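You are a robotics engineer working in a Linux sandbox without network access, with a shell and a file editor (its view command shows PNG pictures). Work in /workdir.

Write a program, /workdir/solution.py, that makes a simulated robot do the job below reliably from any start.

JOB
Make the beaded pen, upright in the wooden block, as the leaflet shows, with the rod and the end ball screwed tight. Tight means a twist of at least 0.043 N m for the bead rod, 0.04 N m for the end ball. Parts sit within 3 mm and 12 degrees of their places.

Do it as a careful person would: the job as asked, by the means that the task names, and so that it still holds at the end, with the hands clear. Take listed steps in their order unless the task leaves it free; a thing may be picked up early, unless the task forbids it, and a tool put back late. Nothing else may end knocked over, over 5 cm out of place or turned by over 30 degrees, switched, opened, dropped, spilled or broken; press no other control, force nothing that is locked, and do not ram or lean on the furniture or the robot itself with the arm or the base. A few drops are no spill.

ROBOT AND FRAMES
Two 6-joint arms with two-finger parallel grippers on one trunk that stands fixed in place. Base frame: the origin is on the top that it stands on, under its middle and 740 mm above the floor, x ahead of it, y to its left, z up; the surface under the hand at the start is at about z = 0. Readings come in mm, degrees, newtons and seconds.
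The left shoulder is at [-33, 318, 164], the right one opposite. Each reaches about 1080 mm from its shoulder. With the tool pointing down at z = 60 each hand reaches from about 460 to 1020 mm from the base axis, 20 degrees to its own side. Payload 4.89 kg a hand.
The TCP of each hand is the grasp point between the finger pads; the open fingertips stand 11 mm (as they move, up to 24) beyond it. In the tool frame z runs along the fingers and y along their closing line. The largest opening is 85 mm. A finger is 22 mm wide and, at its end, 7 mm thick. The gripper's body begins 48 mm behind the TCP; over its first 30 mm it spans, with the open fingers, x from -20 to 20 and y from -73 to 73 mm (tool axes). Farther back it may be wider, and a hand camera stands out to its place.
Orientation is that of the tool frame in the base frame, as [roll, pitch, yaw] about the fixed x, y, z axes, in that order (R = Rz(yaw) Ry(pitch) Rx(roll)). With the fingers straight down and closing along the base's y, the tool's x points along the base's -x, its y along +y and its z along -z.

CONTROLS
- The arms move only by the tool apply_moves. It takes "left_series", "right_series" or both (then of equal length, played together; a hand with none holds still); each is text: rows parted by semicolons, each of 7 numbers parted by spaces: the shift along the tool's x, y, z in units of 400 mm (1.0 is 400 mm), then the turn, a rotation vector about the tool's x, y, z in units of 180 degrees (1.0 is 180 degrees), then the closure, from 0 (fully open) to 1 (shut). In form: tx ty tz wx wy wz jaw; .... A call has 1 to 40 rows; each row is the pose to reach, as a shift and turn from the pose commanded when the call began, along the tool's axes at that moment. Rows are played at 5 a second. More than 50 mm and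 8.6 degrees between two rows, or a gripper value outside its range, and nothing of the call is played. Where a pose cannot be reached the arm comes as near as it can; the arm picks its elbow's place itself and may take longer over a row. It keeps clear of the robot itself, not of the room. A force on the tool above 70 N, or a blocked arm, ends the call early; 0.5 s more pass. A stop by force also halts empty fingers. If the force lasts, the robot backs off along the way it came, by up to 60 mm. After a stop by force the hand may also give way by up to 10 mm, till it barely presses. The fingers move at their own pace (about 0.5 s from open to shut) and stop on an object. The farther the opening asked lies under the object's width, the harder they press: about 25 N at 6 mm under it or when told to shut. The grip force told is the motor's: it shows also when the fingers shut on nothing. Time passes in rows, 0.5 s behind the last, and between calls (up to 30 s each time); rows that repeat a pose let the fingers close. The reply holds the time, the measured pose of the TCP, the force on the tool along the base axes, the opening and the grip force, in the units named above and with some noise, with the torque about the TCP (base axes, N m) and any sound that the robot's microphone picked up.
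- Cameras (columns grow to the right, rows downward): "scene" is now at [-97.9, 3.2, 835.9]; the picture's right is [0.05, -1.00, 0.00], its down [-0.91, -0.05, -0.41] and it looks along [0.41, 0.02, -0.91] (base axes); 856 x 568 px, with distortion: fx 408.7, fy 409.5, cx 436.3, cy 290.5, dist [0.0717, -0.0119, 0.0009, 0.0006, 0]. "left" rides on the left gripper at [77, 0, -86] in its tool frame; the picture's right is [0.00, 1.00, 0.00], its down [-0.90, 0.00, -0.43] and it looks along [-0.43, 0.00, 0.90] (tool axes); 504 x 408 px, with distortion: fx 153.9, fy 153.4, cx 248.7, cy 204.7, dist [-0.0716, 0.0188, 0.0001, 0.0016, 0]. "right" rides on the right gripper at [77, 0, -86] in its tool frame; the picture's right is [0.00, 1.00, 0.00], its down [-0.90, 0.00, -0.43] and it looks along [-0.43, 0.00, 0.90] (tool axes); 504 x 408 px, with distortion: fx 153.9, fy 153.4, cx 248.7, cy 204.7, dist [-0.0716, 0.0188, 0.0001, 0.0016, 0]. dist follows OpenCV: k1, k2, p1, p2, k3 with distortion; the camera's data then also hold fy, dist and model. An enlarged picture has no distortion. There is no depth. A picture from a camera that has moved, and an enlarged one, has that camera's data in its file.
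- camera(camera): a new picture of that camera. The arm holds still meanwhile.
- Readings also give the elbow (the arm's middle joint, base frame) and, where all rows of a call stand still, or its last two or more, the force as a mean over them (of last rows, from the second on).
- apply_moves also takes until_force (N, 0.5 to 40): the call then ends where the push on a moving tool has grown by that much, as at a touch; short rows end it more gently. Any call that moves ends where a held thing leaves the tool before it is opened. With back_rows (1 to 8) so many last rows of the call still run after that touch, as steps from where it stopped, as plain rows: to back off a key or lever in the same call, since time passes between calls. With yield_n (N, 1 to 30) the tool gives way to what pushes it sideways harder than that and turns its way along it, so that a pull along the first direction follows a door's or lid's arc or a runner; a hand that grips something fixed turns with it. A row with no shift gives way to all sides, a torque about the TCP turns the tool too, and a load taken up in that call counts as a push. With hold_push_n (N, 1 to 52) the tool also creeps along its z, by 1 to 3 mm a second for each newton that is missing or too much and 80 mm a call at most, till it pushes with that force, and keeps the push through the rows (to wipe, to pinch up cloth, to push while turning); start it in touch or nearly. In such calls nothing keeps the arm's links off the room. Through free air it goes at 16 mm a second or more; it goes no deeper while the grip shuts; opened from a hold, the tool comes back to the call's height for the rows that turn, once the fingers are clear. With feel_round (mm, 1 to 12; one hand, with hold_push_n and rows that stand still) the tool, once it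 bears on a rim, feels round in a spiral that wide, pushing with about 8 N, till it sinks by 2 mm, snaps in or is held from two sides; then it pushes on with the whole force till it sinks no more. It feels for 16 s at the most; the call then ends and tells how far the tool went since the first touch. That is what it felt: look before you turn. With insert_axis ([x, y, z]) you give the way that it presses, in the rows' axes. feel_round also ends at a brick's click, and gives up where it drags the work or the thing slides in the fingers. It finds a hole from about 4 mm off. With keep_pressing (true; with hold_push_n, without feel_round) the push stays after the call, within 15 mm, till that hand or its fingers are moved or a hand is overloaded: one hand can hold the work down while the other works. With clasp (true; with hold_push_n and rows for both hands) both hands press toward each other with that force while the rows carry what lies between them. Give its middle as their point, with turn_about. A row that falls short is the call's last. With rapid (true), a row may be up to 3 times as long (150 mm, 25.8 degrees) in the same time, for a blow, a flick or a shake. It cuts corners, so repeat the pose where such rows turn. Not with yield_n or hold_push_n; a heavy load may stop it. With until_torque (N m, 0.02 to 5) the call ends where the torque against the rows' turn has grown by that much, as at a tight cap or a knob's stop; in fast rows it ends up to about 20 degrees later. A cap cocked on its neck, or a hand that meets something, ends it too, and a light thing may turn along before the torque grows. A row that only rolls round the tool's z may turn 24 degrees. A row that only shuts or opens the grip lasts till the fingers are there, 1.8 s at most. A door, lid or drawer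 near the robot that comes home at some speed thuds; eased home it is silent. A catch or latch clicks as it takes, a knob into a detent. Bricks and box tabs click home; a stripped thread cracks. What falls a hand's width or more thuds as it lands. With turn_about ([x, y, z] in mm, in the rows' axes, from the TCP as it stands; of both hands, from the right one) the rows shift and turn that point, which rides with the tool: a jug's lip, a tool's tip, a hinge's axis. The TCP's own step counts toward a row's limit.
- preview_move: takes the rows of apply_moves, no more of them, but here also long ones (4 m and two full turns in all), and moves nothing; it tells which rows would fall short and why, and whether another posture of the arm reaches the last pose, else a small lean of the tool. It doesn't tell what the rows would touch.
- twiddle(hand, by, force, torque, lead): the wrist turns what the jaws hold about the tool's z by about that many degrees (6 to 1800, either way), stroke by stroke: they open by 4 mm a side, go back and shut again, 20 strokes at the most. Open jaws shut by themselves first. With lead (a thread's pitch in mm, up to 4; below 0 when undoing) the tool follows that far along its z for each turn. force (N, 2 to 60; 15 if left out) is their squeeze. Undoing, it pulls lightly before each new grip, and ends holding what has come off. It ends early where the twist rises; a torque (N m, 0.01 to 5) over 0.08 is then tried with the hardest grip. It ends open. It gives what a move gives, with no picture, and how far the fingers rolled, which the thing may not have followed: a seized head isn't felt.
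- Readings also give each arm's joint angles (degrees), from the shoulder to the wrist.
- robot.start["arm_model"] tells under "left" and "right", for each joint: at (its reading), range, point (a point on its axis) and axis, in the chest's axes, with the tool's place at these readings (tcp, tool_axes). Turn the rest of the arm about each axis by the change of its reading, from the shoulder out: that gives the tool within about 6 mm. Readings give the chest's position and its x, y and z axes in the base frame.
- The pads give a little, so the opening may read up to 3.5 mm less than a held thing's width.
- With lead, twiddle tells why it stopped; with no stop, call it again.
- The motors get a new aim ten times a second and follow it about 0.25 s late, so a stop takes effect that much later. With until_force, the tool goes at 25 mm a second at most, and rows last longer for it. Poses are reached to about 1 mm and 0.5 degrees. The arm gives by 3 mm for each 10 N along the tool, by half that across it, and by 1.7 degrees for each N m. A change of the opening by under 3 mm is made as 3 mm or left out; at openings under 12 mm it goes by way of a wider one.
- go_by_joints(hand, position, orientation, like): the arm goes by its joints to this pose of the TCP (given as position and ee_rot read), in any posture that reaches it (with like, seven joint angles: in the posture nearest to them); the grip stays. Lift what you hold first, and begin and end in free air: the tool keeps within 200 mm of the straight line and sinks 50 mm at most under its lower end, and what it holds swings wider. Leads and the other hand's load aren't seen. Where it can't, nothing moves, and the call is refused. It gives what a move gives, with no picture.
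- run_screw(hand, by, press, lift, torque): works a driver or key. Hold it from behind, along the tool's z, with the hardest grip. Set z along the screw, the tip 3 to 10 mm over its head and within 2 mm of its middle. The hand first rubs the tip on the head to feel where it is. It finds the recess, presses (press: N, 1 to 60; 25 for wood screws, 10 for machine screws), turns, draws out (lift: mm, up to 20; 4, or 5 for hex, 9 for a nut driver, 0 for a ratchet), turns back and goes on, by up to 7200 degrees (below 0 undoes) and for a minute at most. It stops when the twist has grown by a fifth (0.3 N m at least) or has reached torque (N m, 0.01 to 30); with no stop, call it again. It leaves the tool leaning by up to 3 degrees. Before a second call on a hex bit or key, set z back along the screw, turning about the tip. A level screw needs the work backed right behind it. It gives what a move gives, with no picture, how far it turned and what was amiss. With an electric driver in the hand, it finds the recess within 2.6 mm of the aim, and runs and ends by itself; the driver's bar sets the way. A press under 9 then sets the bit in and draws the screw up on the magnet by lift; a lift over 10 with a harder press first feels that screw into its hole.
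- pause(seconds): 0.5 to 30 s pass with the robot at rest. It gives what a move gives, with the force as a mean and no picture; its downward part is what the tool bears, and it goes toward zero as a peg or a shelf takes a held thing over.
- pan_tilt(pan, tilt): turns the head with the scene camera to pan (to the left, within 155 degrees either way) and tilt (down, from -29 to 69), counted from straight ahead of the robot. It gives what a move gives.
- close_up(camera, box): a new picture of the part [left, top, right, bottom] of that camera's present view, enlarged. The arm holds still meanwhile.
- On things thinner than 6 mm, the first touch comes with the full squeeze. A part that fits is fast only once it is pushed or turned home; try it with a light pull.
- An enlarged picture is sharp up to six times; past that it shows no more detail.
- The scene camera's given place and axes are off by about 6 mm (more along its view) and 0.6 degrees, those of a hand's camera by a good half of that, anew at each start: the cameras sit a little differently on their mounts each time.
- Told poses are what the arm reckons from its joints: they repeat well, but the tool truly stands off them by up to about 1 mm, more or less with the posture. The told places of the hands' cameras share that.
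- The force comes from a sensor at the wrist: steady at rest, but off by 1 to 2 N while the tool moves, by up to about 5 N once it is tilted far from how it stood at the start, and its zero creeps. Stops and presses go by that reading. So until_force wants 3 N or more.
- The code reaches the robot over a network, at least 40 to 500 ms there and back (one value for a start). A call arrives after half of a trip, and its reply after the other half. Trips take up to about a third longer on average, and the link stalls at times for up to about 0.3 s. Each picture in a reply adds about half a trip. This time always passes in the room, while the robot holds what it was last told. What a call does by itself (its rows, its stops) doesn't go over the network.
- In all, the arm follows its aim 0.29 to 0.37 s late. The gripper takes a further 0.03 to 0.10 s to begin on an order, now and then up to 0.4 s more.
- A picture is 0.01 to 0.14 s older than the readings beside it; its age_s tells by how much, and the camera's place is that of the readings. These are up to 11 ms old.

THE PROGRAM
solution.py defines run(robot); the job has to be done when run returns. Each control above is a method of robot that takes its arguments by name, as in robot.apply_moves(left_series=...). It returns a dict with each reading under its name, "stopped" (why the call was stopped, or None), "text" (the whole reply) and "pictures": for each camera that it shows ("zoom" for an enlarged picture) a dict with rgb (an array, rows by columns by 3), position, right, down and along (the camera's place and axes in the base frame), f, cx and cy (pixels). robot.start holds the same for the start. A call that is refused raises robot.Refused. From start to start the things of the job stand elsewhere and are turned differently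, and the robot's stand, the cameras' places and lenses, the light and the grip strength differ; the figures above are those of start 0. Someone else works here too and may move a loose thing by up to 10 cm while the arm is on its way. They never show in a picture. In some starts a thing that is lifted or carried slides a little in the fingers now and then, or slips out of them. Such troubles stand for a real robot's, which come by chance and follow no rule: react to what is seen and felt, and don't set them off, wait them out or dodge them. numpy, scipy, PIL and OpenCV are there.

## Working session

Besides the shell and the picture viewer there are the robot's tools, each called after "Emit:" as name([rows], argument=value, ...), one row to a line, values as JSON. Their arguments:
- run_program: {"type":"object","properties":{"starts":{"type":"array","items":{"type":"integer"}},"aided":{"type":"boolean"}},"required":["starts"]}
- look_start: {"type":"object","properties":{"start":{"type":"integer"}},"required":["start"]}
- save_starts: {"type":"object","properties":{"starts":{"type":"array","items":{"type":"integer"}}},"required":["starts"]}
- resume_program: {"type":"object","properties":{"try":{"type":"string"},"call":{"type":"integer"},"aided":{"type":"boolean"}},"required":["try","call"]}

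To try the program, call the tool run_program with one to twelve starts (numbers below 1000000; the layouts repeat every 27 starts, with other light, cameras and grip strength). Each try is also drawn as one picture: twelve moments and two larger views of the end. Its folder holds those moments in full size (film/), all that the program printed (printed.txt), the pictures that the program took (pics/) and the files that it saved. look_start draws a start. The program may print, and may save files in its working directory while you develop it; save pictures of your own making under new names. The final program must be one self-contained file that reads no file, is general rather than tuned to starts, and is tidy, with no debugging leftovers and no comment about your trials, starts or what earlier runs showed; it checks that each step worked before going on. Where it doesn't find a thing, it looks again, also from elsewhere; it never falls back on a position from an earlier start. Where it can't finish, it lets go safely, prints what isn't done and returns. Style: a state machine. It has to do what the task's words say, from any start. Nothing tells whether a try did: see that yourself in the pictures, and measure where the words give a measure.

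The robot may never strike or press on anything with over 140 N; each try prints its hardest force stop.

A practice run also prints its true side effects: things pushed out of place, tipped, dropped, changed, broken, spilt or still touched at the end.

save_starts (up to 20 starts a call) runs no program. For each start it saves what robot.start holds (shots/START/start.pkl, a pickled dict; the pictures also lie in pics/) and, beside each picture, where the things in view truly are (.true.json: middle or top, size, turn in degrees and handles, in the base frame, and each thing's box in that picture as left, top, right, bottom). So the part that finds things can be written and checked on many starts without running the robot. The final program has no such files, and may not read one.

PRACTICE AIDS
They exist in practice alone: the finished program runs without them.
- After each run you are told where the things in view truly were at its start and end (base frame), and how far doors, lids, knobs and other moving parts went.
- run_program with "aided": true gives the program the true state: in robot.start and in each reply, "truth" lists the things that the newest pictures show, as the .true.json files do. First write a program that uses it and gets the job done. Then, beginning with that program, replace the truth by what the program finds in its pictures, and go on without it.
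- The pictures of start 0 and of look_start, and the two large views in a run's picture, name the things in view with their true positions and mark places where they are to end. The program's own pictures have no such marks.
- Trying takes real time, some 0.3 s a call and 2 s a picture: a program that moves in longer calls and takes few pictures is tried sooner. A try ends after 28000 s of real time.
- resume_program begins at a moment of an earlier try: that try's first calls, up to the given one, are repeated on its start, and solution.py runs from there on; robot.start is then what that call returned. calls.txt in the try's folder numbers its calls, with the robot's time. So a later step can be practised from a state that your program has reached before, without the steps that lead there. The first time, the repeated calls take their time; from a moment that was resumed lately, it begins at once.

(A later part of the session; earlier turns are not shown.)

```bash
cd /workdir; ls; ls dev src; wc -l src/*.py; cat src/a_head.py src/b_arm.py
```

```text
dev
pics
runs
shots
solution.py
src
start0
tmp
dev:
bases.py
build.py
collect.py
e1.py
e2.py
e3.py
e4.py
e5.py
e6.py
e7.py
e8.py
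ev.sh
kin.py
last.sh
lib0.py
lv.py
mont.py
plan.py
rec.py
sv.py
t1.py
t2.py
t3.py
t4.py
t5.py
t_tip.py

src:
a_head.py
b_arm.py
c_view.py
d_things.py
e_job.py
   45 src/a_head.py
  207 src/b_arm.py
  173 src/c_view.py
  231 src/d_things.py
  535 src/e_job.py
 1191 total
"""Assemble the beaded pen in its wooden block.

Lengths are in mm, angles in degrees, and places in the base frame unless said otherwise.
"""
import colorsys
from collections import Counter, namedtuple

import cv2
import numpy as np
from scipy.ndimage import maximum_filter
from scipy.optimize import least_squares, minimize
from scipy.spatial.transform import Rotation

UP = np.array([0.0, 0.0, 1.0])


class Trouble(Exception):
    """A step did not work out; the message says what was seen or felt."""


def heading(azimuth):
    a = np.radians(azimuth)
    return np.array([np.cos(a), np.sin(a), 0.0])


def at_height(point, z):
    return np.array([point[0], point[1], z], float)


def unit(v):
    return v / np.linalg.norm(v)


def apart(a, b):
    """Distance between two points as seen from above."""
    return float(np.hypot(a[0] - b[0], a[1] - b[1]))


def attitude(yaw, lean=0.0):
    """Tool axes with the camera toward azimuth `yaw` and the fingers tipped that way by `lean`."""
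    c, s = np.cos(np.radians(lean)), np.sin(np.radians(lean))
    x, z = c * heading(yaw) + s * UP, s * heading(yaw) - c * UP
    return np.column_stack([x, np.cross(z, x), z])


# --------------------------------------------------------------------------- the arms

SIDE = {"left": 1, "right": -1}
UPPER_ARM, FOREARM, WRIST_OFFSET, WRIST_LINK, TOOL_LENGTH = 425.0, 392.0, 134.0, 100.0, 242.0
FULL_OPENING = 85.0
PAD_START, FINGERTIP = -14.0, 24.0
CAMERA_IN_TOOL = np.array([77.0, 0.0, -86.0])
CAMERA_AXES_IN_TOOL = np.array([[0, 1, 0], [-0.9028, 0, -0.43], [-0.43, 0, 0.9028]]).T


def capsule(a, b, radius):
    """A rounded bar as a chain of balls: rows of x, y, z, radius."""
    a, b = np.asarray(a, float), np.asarray(b, float)
    count = int(np.linalg.norm(b - a) / max(0.6 * radius, 8.0)) + 2
    return np.column_stack([np.linspace(a, b, count), np.full(count, radius)])


def gap(first, second):
    """The least free space between two sets of balls."""
    reach = np.linalg.norm(first[:, None, :3] - second[None, :, :3], axis=2)
    return float((reach - first[:, None, 3] - second[None, :, 3]).min())


MAST = np.vstack([capsule([-10, 0, 0], [-65, 0, 800], 28), capsule([0, 0, 60], [60, 0, 60], 30)])


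class Posture:
    """How an arm stands, elbow up, with its tool at a pose; `fits` tells if its joints allow it."""

    def __init__(self, base, place, axes, opening):
        side = np.sign(base[1])
        x, y, z = axes.T
        centre = place - TOOL_LENGTH * z
        reach = max(apart(centre, base), WRIST_OFFSET)
        swing = np.arctan2(centre[1] - base[1], centre[0] - base[0]) + side * np.arcsin(WRIST_OFFSET / reach)
        ahead = heading(np.degrees(swing))
        inward = side * np.cross(ahead, UP)
        link = unit(side * np.cross(inward, z) + 1e-9)
        wrist = centre - WRIST_LINK * link - WRIST_OFFSET * inward
        out, rise = (wrist - base) @ ahead, wrist[2] - base[2]
        cos_elbow = (out ** 2 + rise ** 2 - UPPER_ARM ** 2 - FOREARM ** 2) / (2 * UPPER_ARM * FOREARM)
        bend = np.arccos(np.clip(cos_elbow, -1, 1))
        lift = np.arctan2(out, rise) - np.arctan2(FOREARM * np.sin(bend), UPPER_ARM + FOREARM * np.cos(bend))
        elbow = base + UPPER_ARM * (np.sin(lift) * ahead + np.cos(lift) * UP)
        pitch = np.degrees(lift + bend + np.arctan2(link[2], link @ ahead))
        roll = np.degrees(np.arctan2(np.cross(link, x) @ z, -link @ x))
        self.neutral_yaw = np.degrees(swing) + 180
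        self.fits = (reach > WRIST_OFFSET + 10 and 12 < np.degrees(bend) < 160 and abs(np.degrees(lift)) < 90
                     and pitch > -60 and abs(z @ inward) < 0.975 and abs(roll) < 165)
        self.root = np.vstack([capsule(base - 160 * UP, base - 90 * UP, 72),
                               capsule(base - 40 * UP, base + 20 * UP, 60),
                               capsule(base, base + 155 * inward, 60),
                               capsule(base + 138 * inward, elbow + 138 * inward, 50)])
        self.limb = np.vstack([capsule(elbow + 150 * inward, elbow + 10 * inward, 58), capsule(elbow, wrist, 42)])
        self.wrist = np.vstack([capsule(wrist - 10 * inward, wrist + WRIST_OFFSET * inward, 42),
                                capsule(centre - 120 * link, centre + 10 * link, 42),
                                capsule(centre - 20 * z, place - 105 * z, 42)])
        half = opening / 2
        self.tool = np.vstack([capsule(place - 70 * z - 38 * y, place - 70 * z + 38 * y, 26),
                               capsule(place - 92 * z + 80 * x, place - 100 * z + 40 * x, 27)]
                              + [capsule(place + 12 * z + s * (half + 4) * y, place - 45 * z + s * (half + 26) * y, 12)
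                                 for s in (-1, 1)])
        self.whole = np.vstack([self.root, self.limb, self.wrist, self.tool])

    def room(self, obstacles):
        """The least free space to the arm's own root and to the obstacles; negative if out of reach."""
        if not self.fits:
            return -1000.0
        outer = np.vstack([self.wrist, self.tool])
        arm = np.vstack([self.limb, self.wrist])
        return min(gap(outer, self.root), gap(np.vstack([arm, self.tool]), obstacles),
                   2 * ((arm[:, 2] - arm[:, 3]).min() - 35))


class Hand:
    """One arm: keeps track of its commanded pose, and turns absolute poses into rows."""

    def __init__(self, robot, name, readings):
        self.robot, self.name, self.readings = robot, name, readings
        self.base = np.array(robot.start["arm_model"][name]["point"][0]) + readings["chest position"]
        self.aim, self.aim_axes = self.place, self.axes
        self.jaw = float(np.clip(1 - self.opening / FULL_OPENING, 0, 1))
        self.camera_shift, self.camera_turn = np.zeros(3), np.eye(3)
        self.white, self.parked, self.calibrated = np.ones(3), False, False
        self.yaw = self.lean = 0.0
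        self.take_bearings(self.posture().neutral_yaw)

    def reading(self, what):
        return np.array(self.readings[f"{self.name}_{what}"], float)

    @property
    def place(self):
        return self.reading("position")

    @property
    def axes(self):
        return Rotation.from_euler("xyz", self.reading("ee_rot"), degrees=True).as_matrix()

    @property
    def opening(self):
        return float(self.reading("opening"))

    def posture(self, place=None, yaw=None, lean=0.0, opening=30.0):
        if place is None:
            return Posture(self.base, self.place, self.axes, self.opening)
        return Posture(self.base, np.asarray(place, float), attitude(180 if yaw is None else yaw, lean), opening)

    def take_bearings(self, near_yaw):
        """Set yaw and lean from the readings, with the yaw counted on from `near_yaw`."""
        _, y, z = self.axes.T
        yaw = np.degrees(np.arctan2(y[0], -y[1]))
        self.yaw = near_yaw + (yaw - near_yaw + 180) % 360 - 180
        self.lean = np.degrees(np.arctan2(z @ heading(yaw), -z[2]))

    def series(self, poses):
        rows = []
        for place, yaw, lean in poses:
            shift = self.aim_axes.T @ (place - self.aim) / 400
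            turn = Rotation.from_matrix(self.aim_axes.T @ attitude(yaw, lean)).as_rotvec() / np.pi
            rows.append(" ".join(f"{v:.6f}" for v in (*shift, *turn, self.jaw)))
        return {f"{self.name}_series": ";".join(rows)}

    def can_reach(self, poses):
        return "every row is in reach" in self.robot.preview_move(**self.series(poses))["text"]

    def play(self, poses, **options):
        """Run one call through the (place, yaw, lean) poses. True if it got to the last one."""
        reply = self.robot.apply_moves(**self.series(poses), **options)
        self.readings.update(reply)
        place, yaw, lean = poses[-1]
        miss = Rotation.from_matrix(self.axes @ attitude(yaw, lean).T).as_rotvec()
        if reply["stopped"] or np.linalg.norm(self.place - place) > 4 or np.linalg.norm(miss) > 0.035:
            self.aim, self.aim_axes = self.place, self.axes
            self.take_bearings((self.yaw + yaw) / 2)
            if "left the tool" in (reply["stopped"] or ""):
                raise Trouble(f"it slipped out of the {self.name} hand")
            return False
        # The readings scatter about the commanded pose, so its estimate follows them only slowly.
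        trust = 0.25 if np.linalg.norm(self.reading("contact_force")) < 3 else 0.0
        self.aim = place + trust * (self.place - place)
        self.aim_axes = Rotation.from_rotvec(trust * miss).as_matrix() @ attitude(yaw, lean)
        self.yaw, self.lean = yaw, lean
        return True

    def slide(self, place=None, yaw=None, lean=None, opening=None, step=40.0, turn_step=8.0, about=None,
              rest=1, **options):
        """Go straight to a pose, or swing round the upright line through `about`. True if it got there."""
        start = np.array([*self.aim, self.yaw, self.lean])
        goal = np.array([*(self.aim if place is None else place),
                         self.yaw if yaw is None else yaw, self.lean if lean is None else lean])
        if opening is not None:
            self.jaw = float(np.clip(1 - opening / FULL_OPENING, 0, 1))
        change = goal - start
        count = int(max(1, np.ceil(np.linalg.norm(change[:3]) / step), np.ceil(np.hypot(*change[3:]) / turn_step)))
        poses = []
        for row in np.linspace(start, goal, count + 1)[1:]:
            if about is not None:
                row[:3] = about + Rotation.from_rotvec(UP * np.radians(row[3] - start[3])).apply(row[:3] - about)
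            poses.append((row[:3], row[3], row[4]))
        per_call = int(min(36, 160 * count / max(np.hypot(*change[3:]), 1e-6)))
        for first in range(0, count, per_call):
            batch = poses[first:first + per_call]
            if not self.play(batch + batch[-1:] * rest, **options):
                return False
        return True

    def go(self, place=None, yaw=None, lean=None, opening=None, **pace):
        """A move through free air, which has to arrive."""
        if not self.slide(place, yaw, lean, opening, **pace):
            raise Trouble(f"the {self.name} hand did not arrive ({self.readings['stopped'] or 'it fell short'})")

    def feel(self, place, force=4.0, step=2.0):
        """Creep toward a place. True if something stopped the hand on the way."""
        return not self.slide(place, step=step, until_force=force)

    def press(self, force, search):
        """Push along the tool till it sinks no more, feeling round for the way in where it bears on a rim."""
        self.play([(self.aim, self.yaw, self.lean)] * 10, hold_push_n=force, feel_round=search)
        self.aim, self.aim_axes = self.place, self.axes

    def set_fingers(self, opening):
        self.slide(opening=opening, rest=2)
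        return self.opening

    def twist(self, axis):
        """The torque on the tool about an upright line; positive where it resists a clockwise turn."""
        felt = []
        for _ in range(4):
            self.readings.update(self.robot.pause(seconds=0.5))
            felt.append(self.reading("torque")[2] + np.cross(self.place - axis, self.reading("contact_force"))[2] / 1000)
        log('   felt', np.array(felt))
        return float(np.mean(felt))

    def look(self):
        return View(self.robot.camera(camera=self.name)["pictures"][self.name], self)

    def zoom(self, point, times=6.0):
        """An enlarged picture about a point."""
        lens = self.robot.start["pictures"][self.name]
        height, width = lens["rgb"].shape[:2]
        seen = CAMERA_AXES_IN_TOOL.T @ (self.axes.T @ (point - self.place) - CAMERA_IN_TOOL)
        half = np.array([width, height]) / (2 * times)
        middle = np.clip(to_pixels(seen, lens), half, [width, height] - half)
        box = [int(round(v)) for v in (*(middle - half), *(middle + half))]
        return View(self.robot.close_up(camera=self.name, box=box)["pictures"]["zoom"], self)
```

```bash
cd /workdir; cat src/c_view.py
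```

```text
# --------------------------------------------------------------------------- pictures


def to_pixels(seen, lens):
    """Pixels of points that are given in the camera's own axes."""
    x, y = np.moveaxis(seen[..., :2] / np.maximum(seen[..., 2:], 1.0), -1, 0)
    if "dist" in lens:
        k1, k2, p1, p2, k3 = lens["dist"]
        r2 = x * x + y * y
        radial = 1 + r2 * (k1 + r2 * (k2 + r2 * k3))
        x, y = (x * radial + 2 * p1 * x * y + p2 * (r2 + 2 * x * x),
                y * radial + 2 * p2 * x * y + p1 * (r2 + 2 * y * y))
    return np.stack([lens["cx"] + lens["f"] * x, lens["cy"] + lens.get("fy", lens["f"]) * y], axis=-1)


def sample(image, pixels):
    """Bilinear values of an image at an N x 2 array of pixels, zero outside."""
    height, width = image.shape[:2]
    inside = (pixels >= 0).all(1) & (pixels[:, 0] < width - 1) & (pixels[:, 1] < height - 1)
    pixels = np.where(inside[:, None], pixels, 0)
    (u, v), (a, b) = pixels.astype(int).T, (pixels % 1).T[:, :, None]
    mixed = ((image[v, u] * (1 - a) + image[v, u + 1] * a) * (1 - b)
             + (image[v + 1, u] * (1 - a) + image[v + 1, u + 1] * a) * b)
    return mixed * inside[:, None]


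class View:
    """A hand camera's picture with its corrected pose, and the tool's pose at that moment."""

    def __init__(self, picture, hand):
        self.lens = picture
        self.rgb = picture["rgb"].astype(np.float32)
        self.told_eye = np.array(picture["position"], float)
        self.told_axes = np.column_stack([picture[k] for k in ("right", "down", "along")])
        self.tool_axes = self.told_axes @ CAMERA_AXES_IN_TOOL.T
        self.tool_place = self.told_eye - self.tool_axes @ CAMERA_IN_TOOL
        self.correct(hand.camera_shift, hand.camera_turn)
        smooth = cv2.GaussianBlur(np.sqrt(self.rgb), (0, 0), 1.1)
        self.slopes = np.dstack([cv2.Sobel(smooth, cv2.CV_32F, *d, ksize=3) / 8 for d in ((1, 0), (0, 1))])

    def correct(self, shift, turn):
        """Apply the error of the camera's mounting, given in the tool's axes."""
        self.eye = self.told_eye + self.tool_axes @ shift
        self.axes = self.tool_axes @ turn @ self.tool_axes.T @ self.told_axes

    def pixels(self, points):
        return to_pixels((np.asarray(points, float) - self.eye) @ self.axes, self.lens)

    def grain(self, point):
        """The size of a pixel at a point."""
        return np.linalg.norm(point - self.eye) / self.lens["f"]

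    def on_level(self, point, z):
        """Where the line of sight through a point meets the height z."""
        return self.eye + (point - self.eye) * (z - self.eye[2]) / (point[2] - self.eye[2])

    def in_tool(self, point):
        return self.tool_axes.T @ (point - self.tool_place)

    def from_tool(self, point):
        return self.tool_place + self.tool_axes @ point

    def trace(self, outline):
        """Pixels, unit normals and weights along an outline: a list of (weight, curve in space)."""
        points, normals, weights = [], [], []
        for weight, curve in outline:
            line = self.pixels(curve)
            along = np.gradient(line, axis=0)
            points.append(line)
            normals.append(along[:, ::-1] * [1, -1] / (np.linalg.norm(along, axis=1, keepdims=True) + 1e-9))
            weights.append(np.full(len(line), weight / len(line)))
        weights = np.concatenate(weights)
        return np.vstack(points), np.vstack(normals), weights / weights[weights > 0].sum()

    @staticmethod
    def edginess(slopes, nx, ny):
        """0 to 1: how clearly an edge with that normal shows."""
        gx, gy = slopes[..., :3], slopes[..., 3:]
        across = np.linalg.norm(gx * nx + gy * ny, axis=-1)
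        along = np.linalg.norm(gx * ny - gy * nx, axis=-1)
        strength = np.maximum(across - along, 0)
        return strength / (strength + 0.25)

    def match(self, outline):
        """Up to 1: how well the picture's edges follow an outline. Curves of negative weight must not show."""
        points, normals, weights = self.trace(outline)
        return float(weights @ self.edginess(sample(self.slopes, points), normals[:, :1], normals[:, 1:]))

    def votes(self, shape, guess, spots, slack=0.0):
        """How well a shape would match at, or within `slack` of, each of the spots near a guess."""
        points, normals, weights = self.trace(shape(guess, self.eye))
        shifts = np.round(self.pixels(spots) - self.pixels(guess)).astype(int)
        width, height = np.ptp(shifts, axis=0) + 1
        padded = np.pad(self.slopes, ((height, height), (width, width), (0, 0)))
        tally = np.zeros((height, width))
        corners = np.round(points).astype(int) + shifts.min(axis=0) + [width, height]
        for (u, v), normal, weight in zip(corners, normals, weights):
            window = padded[max(v, 0):max(v + height, 0), max(u, 0):max(u + width, 0)]
            if window.shape[:2] == tally.shape:
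                tally += weight * self.edginess(window, *normal)
        tally = maximum_filter(tally, 1 + 2 * round(slack / self.grain(guess)))
        columns, rows = (shifts - shifts.min(axis=0)).T
        return tally[rows, columns]

    def find(self, shape, guess, radius, sideways=None):
        """Fit the outline shape(point, eye) near a guess, at its height. Gives the point and the match."""
        right, pitch = unit(at_height(self.axes[:, 0], 0)), self.grain(guess)
        spots = guess + box_points(radius, sideways or radius, 0, pitch) @ [np.cross(UP, right), right, UP]
        rough = spots[self.votes(shape, guess, spots).argmax()]
        best = minimize(lambda d: -self.match(shape(rough + [*d, 0], self.eye)), [0, 0], method="Nelder-Mead",
                        options={"initial_simplex": [[0, 0], [0.2, 0], [0, 0.2]], "xatol": 0.01, "fatol": 1e-3})
        return rough + [*best.x, 0], -best.fun

    def colour(self, point, radius):
        """The middling colour of a round thing."""
        spots = np.vstack([globe(point, share * radius, self.eye) for share in (0.45, 0.6, 0.75)])
        return np.median(sample(self.rgb, self.pixels(spots)), axis=0)

    def plan(self, corner, shape, z, pitch):
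        """The picture as a map of the level z: rows run along x and columns along y from `corner`."""
        i, j = np.indices(shape)
        grid = self.pixels(np.dstack([corner[0] + pitch * i, corner[1] + pitch * j, np.full(shape, z)]))
        return cv2.remap(self.rgb, grid.astype(np.float32), None, cv2.INTER_LINEAR, borderValue=(0, 0, 0))


def box_points(x, y, z, pitch):
    """Points that fill a box with these half sides."""
    sides = [np.arange(-half, half + 1e-6, step) for half, step in ((x, pitch), (y, pitch), (z, 0.5))]
    return np.stack(np.meshgrid(*sides), axis=-1).reshape(-1, 3)


def find_in_all(views, shape, guess, radius, rise):
    """Where a shape matches in several views at once, up to `rise` above or below the guess, and how well."""
    spots = guess + box_points(radius, radius, rise, 0.2)
    rough = spots[sum(view.votes(shape, guess, spots, slack=0.3) for view in views).argmax()]
    points, matches = zip(*(view.find(shape, rough, 0.6) for view in views))
    sights = [unit(point - view.eye) for point, view in zip(points, views)]
    across = [np.eye(3) - np.outer(sight, sight) for sight in sights]
    crossing = np.linalg.solve(sum(across), sum(a @ view.eye for a, view in zip(across, views)))
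    return crossing, float(np.mean(matches))


def ring(centre, radius, eye, start=-180, end=180):
    """An arc of a level circle; angle 0 is the side nearest to the eye."""
    near = np.arctan2(eye[1] - centre[1], eye[0] - centre[0])
    a = near + np.radians(np.linspace(start, end, int((radius + 1.5) * (end - start) / 40)))
    return centre + radius * np.column_stack([np.cos(a), np.sin(a), 0 * a])


def flanks(weight, point, radius, first, last, eye):
    """The outline of an upright cylinder that reaches from `first` to `last` above a point."""
    across = radius * unit(np.cross(UP, eye - point))
    axis = np.linspace(point + first * UP, point + last * UP, max(4, int(abs(last - first))))
    return [(weight / 2, axis + side * across) for side in (-1, 1)]


def tipped(shape, axis):
    """The shape of a thing whose upright line points along `axis`."""
    turn = Rotation.align_vectors([axis], [UP])[0].as_matrix()

    def outline(point, eye):
        return [(weight, point + (curve - point) @ turn.T) for weight, curve in shape(point, point + (eye - point) @ turn)]
    return outline


def globe(centre, radius, eye):
    """The outline of a ball."""
    sight = unit(centre - eye)
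    across = unit(np.cross(UP, sight))
    a = np.linspace(0, 2 * np.pi, 64)[:, None]
    return centre + radius * (np.cos(a) * across + np.sin(a) * np.cross(sight, across))
```

```bash
cd /workdir; cat src/d_things.py
```

```text
# --------------------------------------------------------------------------- the things

BLOCK_SIZE, BLOCK_TOP, HOLE_RADIUS = (100, 100), 46.0, 6.45
BOARD_SIZE, BOARD_TOP = (160, 180), 18.0
RACK_OFFSET, RACK_TOP = 41.0, 48.0
MAP_CORNER, MAP_SHAPE, MAP_PITCH = np.array([-30.0, -570.0]), (200, 370), 3.0


def on_board(board, seat, z):
    """A place given along the sides of a board, which is a centre and a turn."""
    centre, turn = board
    return at_height(centre, z) + seat[0] * heading(turn) + seat[1] * heading(turn + 90)


def warmth(rgb):
    return np.log(rgb[..., 0] + 8) - np.log(rgb[..., 2] + 8)


def darkness(rgb):
    return -np.log(rgb.max(axis=-1) + 8)


def boxes(view, quality, size, top, count):
    """The best (score, centre, turn) of boxes on the table whose colour has more of a quality than the table."""
    slopes = []
    for z in (top, 0.0):
        field = cv2.GaussianBlur(quality(view.plan(MAP_CORNER, MAP_SHAPE, z, MAP_PITCH)), (0, 0), 0.7)
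        slope = np.dstack(np.gradient(field))
        slopes.append(slope / (np.linalg.norm(slope, axis=2, keepdims=True) + 0.06))
    span = int(np.hypot(*size) / 2 / MAP_PITCH) + 2
    offsets = MAP_PITCH * np.dstack(np.mgrid[-span:span + 1, -span:span + 1])
    turns = np.arange(0, 90 if size[0] == size[1] else 180, 2.5)
    scores = []
    for turn in turns:
        sides = []
        for side in range(4):
            outward, along = heading(turn + 90 * side)[:2], heading(turn + 90 * side + 90)[:2]
            line = (np.maximum(MAP_PITCH - np.abs(offsets @ outward - size[side % 2] / 2), 0)
                    * (np.abs(offsets @ along) < size[1 - side % 2] / 2 - 4))
            sides.append(np.maximum(*(cv2.filter2D(np.float32(slope @ -outward), -1, np.float32(line / line.sum()),
                                                   borderType=cv2.BORDER_CONSTANT) for slope in slopes)))
        scores.append((np.mean(sides, axis=0) + np.min(sides, axis=0)) / 2)
    best, found = np.max(scores, axis=0), []
    for _ in range(count):
        i, j = np.unravel_index(best.argmax(), best.shape)
        turn = turns[np.argmax([score[i, j] for score in scores])]
        found.append((float(best[i, j]), at_height(MAP_CORNER + MAP_PITCH * np.array([i, j]), 0), float(turn)))
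        cv2.circle(best, (int(j), int(i)), int(0.8 * min(size) / MAP_PITCH), 0, -1)
    return found


def survey(view):
    """The centre and turn of those of "block", "parts" and "beads" that a picture from high up shows."""
    layout = {"block": (centre, turn) for score, centre, turn in boxes(view, warmth, BLOCK_SIZE, BLOCK_TOP, 1)
              if score > 0.35}
    for score, centre, turn in boxes(view, darkness, BOARD_SIZE, BOARD_TOP, 3)[::-1]:
        one, other = (np.median(warmth(sample(view.rgb, view.pixels(
            [on_board((centre, turn), (x, y), RACK_TOP) for x in range(-48, 49, 4)]))))
            for y in (RACK_OFFSET, -RACK_OFFSET))
        log('board', score, centre[:2], turn, one - other)
        if score > 0.32:
            layout["parts" if abs(one - other) > 0.25 else "beads"] = (centre, turn + 180 * (other > one))
    return layout


def hole(point, eye):
    return [(1, ring(point, HOLE_RADIUS, eye))]


def barrel_top(point, eye):
    return [(2, ring(point - 0.45 * UP, 4.5, eye)), (1, ring(point, 4.07, eye)), (1, ring(point, 3.6, eye)),
            (0.7, ring(point - 0.5 * UP, 3.1, eye, 100, 260)), *flanks(2, point, 6, -16, -6, eye)]


def barrel_foot(point, eye):
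    return [(1, ring(point, 6.3, eye, -90, 90)), *flanks(3, point, 6, 2, 26, eye)]


def barrel_shoulder(point, eye):
    return [(3, ring(point, 6, eye, -80, 80)), (1, ring(point - 17 * UP, 2, eye, -70, 70)),
            *flanks(3, point, 6, 1, 14, eye)]


def cartridge_top(bare):
    """The chamfered end of the cartridge, of which `bare` mm show."""
    def shape(point, eye):
        return [(2, ring(point, 1.65, eye)), (2, ring(point - 0.5 * UP, 2.2, eye)),
                *flanks(2, point, 2.2, -min(bare, 14), -2, eye)]
    return shape


def cartridge_shoulder(point, eye):
    return [(3, ring(point, 2.2, eye, -90, 90)), *flanks(3, point, 2.2, 1, 18, eye),
            *flanks(-1, point, 2.2, -9, -4, eye)]


def pinched_end(radius):
    """The round end of a stick whose sides the fingers hide."""
    def shape(point, eye):
        return [(1, ring(point, radius, eye, -55, 55)), (2, ring(point, radius, eye, 125, 235))]
    return shape


def rod_tip(bare):
    """The chamfered end of the rod, of which `bare` mm show."""
    def shape(point, eye):
        return [(3, ring(point - 0.7 * UP, 1.2, eye)), (0.7, ring(point, 0.5, eye)),
                *flanks(3, point, 1.2, -min(bare, 22), -2, eye), *flanks(-1, point, 1.2, 2.5, 6.5, eye)]
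    return shape


def rod_cap(point, eye):
    return [(2, ring(point - 0.8 * UP, 6, eye)), *flanks(1, point, 1.2, 14, 26, eye)]


def round_bead(radius):
    def shape(point, eye):
        return [(4, globe(point, radius, eye)), (1, ring(point + (radius - 1.9) * UP, 1.56, eye, -90, 90))]
    return shape


def spacer(point, eye):
    return [(2, ring(point + 1.2 * UP, 6, eye)), (1, ring(point + 2 * UP, 4.9, eye)), (1, ring(point + 2 * UP, 2.37, eye))]


def ball(point, eye):
    return [(1, globe(point, 5.7, eye))]


# `mark` is the height of the shape's point while the part is on its board, and `reach` how far beyond the
# TCP that point is held. `tint` tests hue, saturation and brightness. A long part has `ends`: the shapes of
# its upper and lower end as they show in the hand, and the length between them.
Part = namedtuple("Part", "name width height mark reach shape tint seat ends", defaults=(None, None, None))
Ends = namedtuple("Ends", "upper lower length")
BARREL = Part("barrel", 12, 71, 89, -1, barrel_top, seat=(-35, RACK_OFFSET),
              ends=Ends(barrel_top, barrel_shoulder, 54))
CARTRIDGE = Part("cartridge", 4, 78, 96, 9, cartridge_top(48), seat=(35, RACK_OFFSET),
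                 ends=Ends(pinched_end(1.7), cartridge_shoulder, 71))
ROD = Part("bead rod", 2.4, 96, 114, -20, rod_tip(76), seat=(-35, -45), ends=Ends(rod_tip(6), rod_cap, 76))
BALL = Part("end ball", 12, 11, 31.8, 18, ball, seat=(35, -45))
PINK = Part("pink bead", 12, 10, 31, 18, round_bead(6.1), lambda h, s, v: 270 < h < 350 and s > 0.05 and v > 0.6)
GOLD = Part("gold spacer", 12, 4, 28, 19, spacer, lambda h, s, v: 10 < h < 80 or s < 0.25 and v > 0.7)
WHITE = Part("white bead", 14, 12, 32, 18, round_bead(7.1), lambda h, s, v: s < 0.25 and v > 0.7)
TEAL = Part("teal bead", 18, 16, 34, 18, round_bead(8.9), lambda h, s, v: 150 < h < 215 and s > 0.2)
YELLOW = Part("yellow bead", 14, 12, 32, 18, round_bead(7.1), lambda h, s, v: 25 < h < 80 and s >= 0.25)
BEADS = [PINK, GOLD, WHITE, TEAL, YELLOW, GOLD, PINK]
LEAFLET = [BARREL, CARTRIDGE, ROD, *BEADS, BALL]
BEAD_SEATS = [(x, y) for x in (-52, 0, 52) for y in (-55, 0, 55)]

# Heights in the finished pen.
BARREL_TOP, CARTRIDGE_TOP, CAP_TOP, ROD_TOP, BALL_CENTRE = 81.0, 90.0, 96.0, 172.0, 172.5
THREAD_LENGTH = 2.25


def recognise(view, white, part, guess, radius):
    """Where a part is near a guess, and how well it matches there; 0 if its colour is wrong."""
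    point, match = view.find(part.shape, guess, radius)
    if part.tint:
        hue, saturation, value = colorsys.rgb_to_hsv(*(view.colour(point, part.width / 2) / white))
        log('   tint', part.name, match, 360 * hue, saturation, value)
        match *= part.tint(360 * hue, saturation, value)
    return point, match


TIPS = (0, -9, 9, -18, 18, -27, 27)


class Load:
    """A part in the fingers: its point and its upright line, in the tool's axes."""

    def __init__(self, part, point, axis):
        self.part, self.point, self.axis = part, point, axis

    @property
    def lead(self):
        """The point that is aimed: a long part's lower end, else the part's centre."""
        return self.point - (self.part.ends.length if self.part.ends else 0) * self.axis

    @property
    def lean(self):
        """The hand's lean at which the part is upright."""
        return np.degrees(np.arctan2(self.axis[0], -self.axis[2]))

    def gauge(self, hand):
        """See how the part sits now, for it may have slid or tipped between the pads."""
        (self.gauge_ends if self.part.ends else self.gauge_round)(hand)
        log('gauge', self.point, self.lead, self.lean, truth(None, self.part.name))

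    def best_tip(self, view, shape, point, pivot, tips):
        """Find a shape for each angle by which the part may have tipped. Gives the best point and turn."""
        options = []
        for tip in tips:
            turn = Rotation.from_euler("y", tip, degrees=True)
            found, match = view.find(tipped(shape, view.tool_axes @ turn.apply(self.axis)),
                                     view.from_tool(pivot + turn.apply(point - pivot)), 6, 2)
            options.append((match - 0.002 * abs(tip), found, turn))
        match, found, turn = max(options, key=lambda option: option[0])
        log('   tips', np.array([o[0] for o in options]), view)
        if match < 0.3:
            raise Trouble(f"the {self.part.name} does not show in the fingers")
        return found, turn

    def gauge_round(self, hand):
        view = hand.zoom(hand.place + hand.axes @ self.point)
        found, turn = self.best_tip(view, self.part.shape, self.point, self.point, (0,) if self.part is BALL else TIPS)
        # A part that has slid toward the fingertips shows as if it lay nearer to the camera's side.
        slide = max(0.0, view.in_tool(found)[0] - self.point[0] - 0.8) / 0.75
        self.point, self.axis = view.in_tool(view.on_level(found, found[2] - slide)), turn.apply(self.axis)

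    def gauge_ends(self, hand):
        ends = self.part.ends
        pivot = self.point + self.axis * ((max(self.point[2], PAD_START) + FINGERTIP) / 2 - self.point[2]) / self.axis[2]
        view = hand.zoom(hand.place + hand.axes @ self.lead)
        lower, turn = self.best_tip(view, ends.lower, self.lead, pivot, TIPS)
        eye, lower = view.in_tool(view.eye), view.in_tool(lower)
        upper = pivot + turn.apply(self.point - pivot)
        view = hand.zoom(hand.place + hand.axes @ upper)
        found, match = view.find(tipped(ends.upper, view.tool_axes @ turn.apply(self.axis)), view.from_tool(upper), 8, 1)
        log('   upper', view.in_tool(found), upper, match, view)
        upper = view.in_tool(found) if match > 0.35 else upper

        def on_sight_lines(depths):
            return eye + depths[0] * (upper - eye), eye + depths[1] * (lower - eye)

        def misses(depths):
            top, end = on_sight_lines(depths)
            return [np.linalg.norm(top - end) - ends.length, np.cross(pivot - top, unit(end - top))[1]]
        top, end = on_sight_lines(least_squares(misses, [1, 1]).x)
        self.point, self.axis = top, unit(top - end)
```

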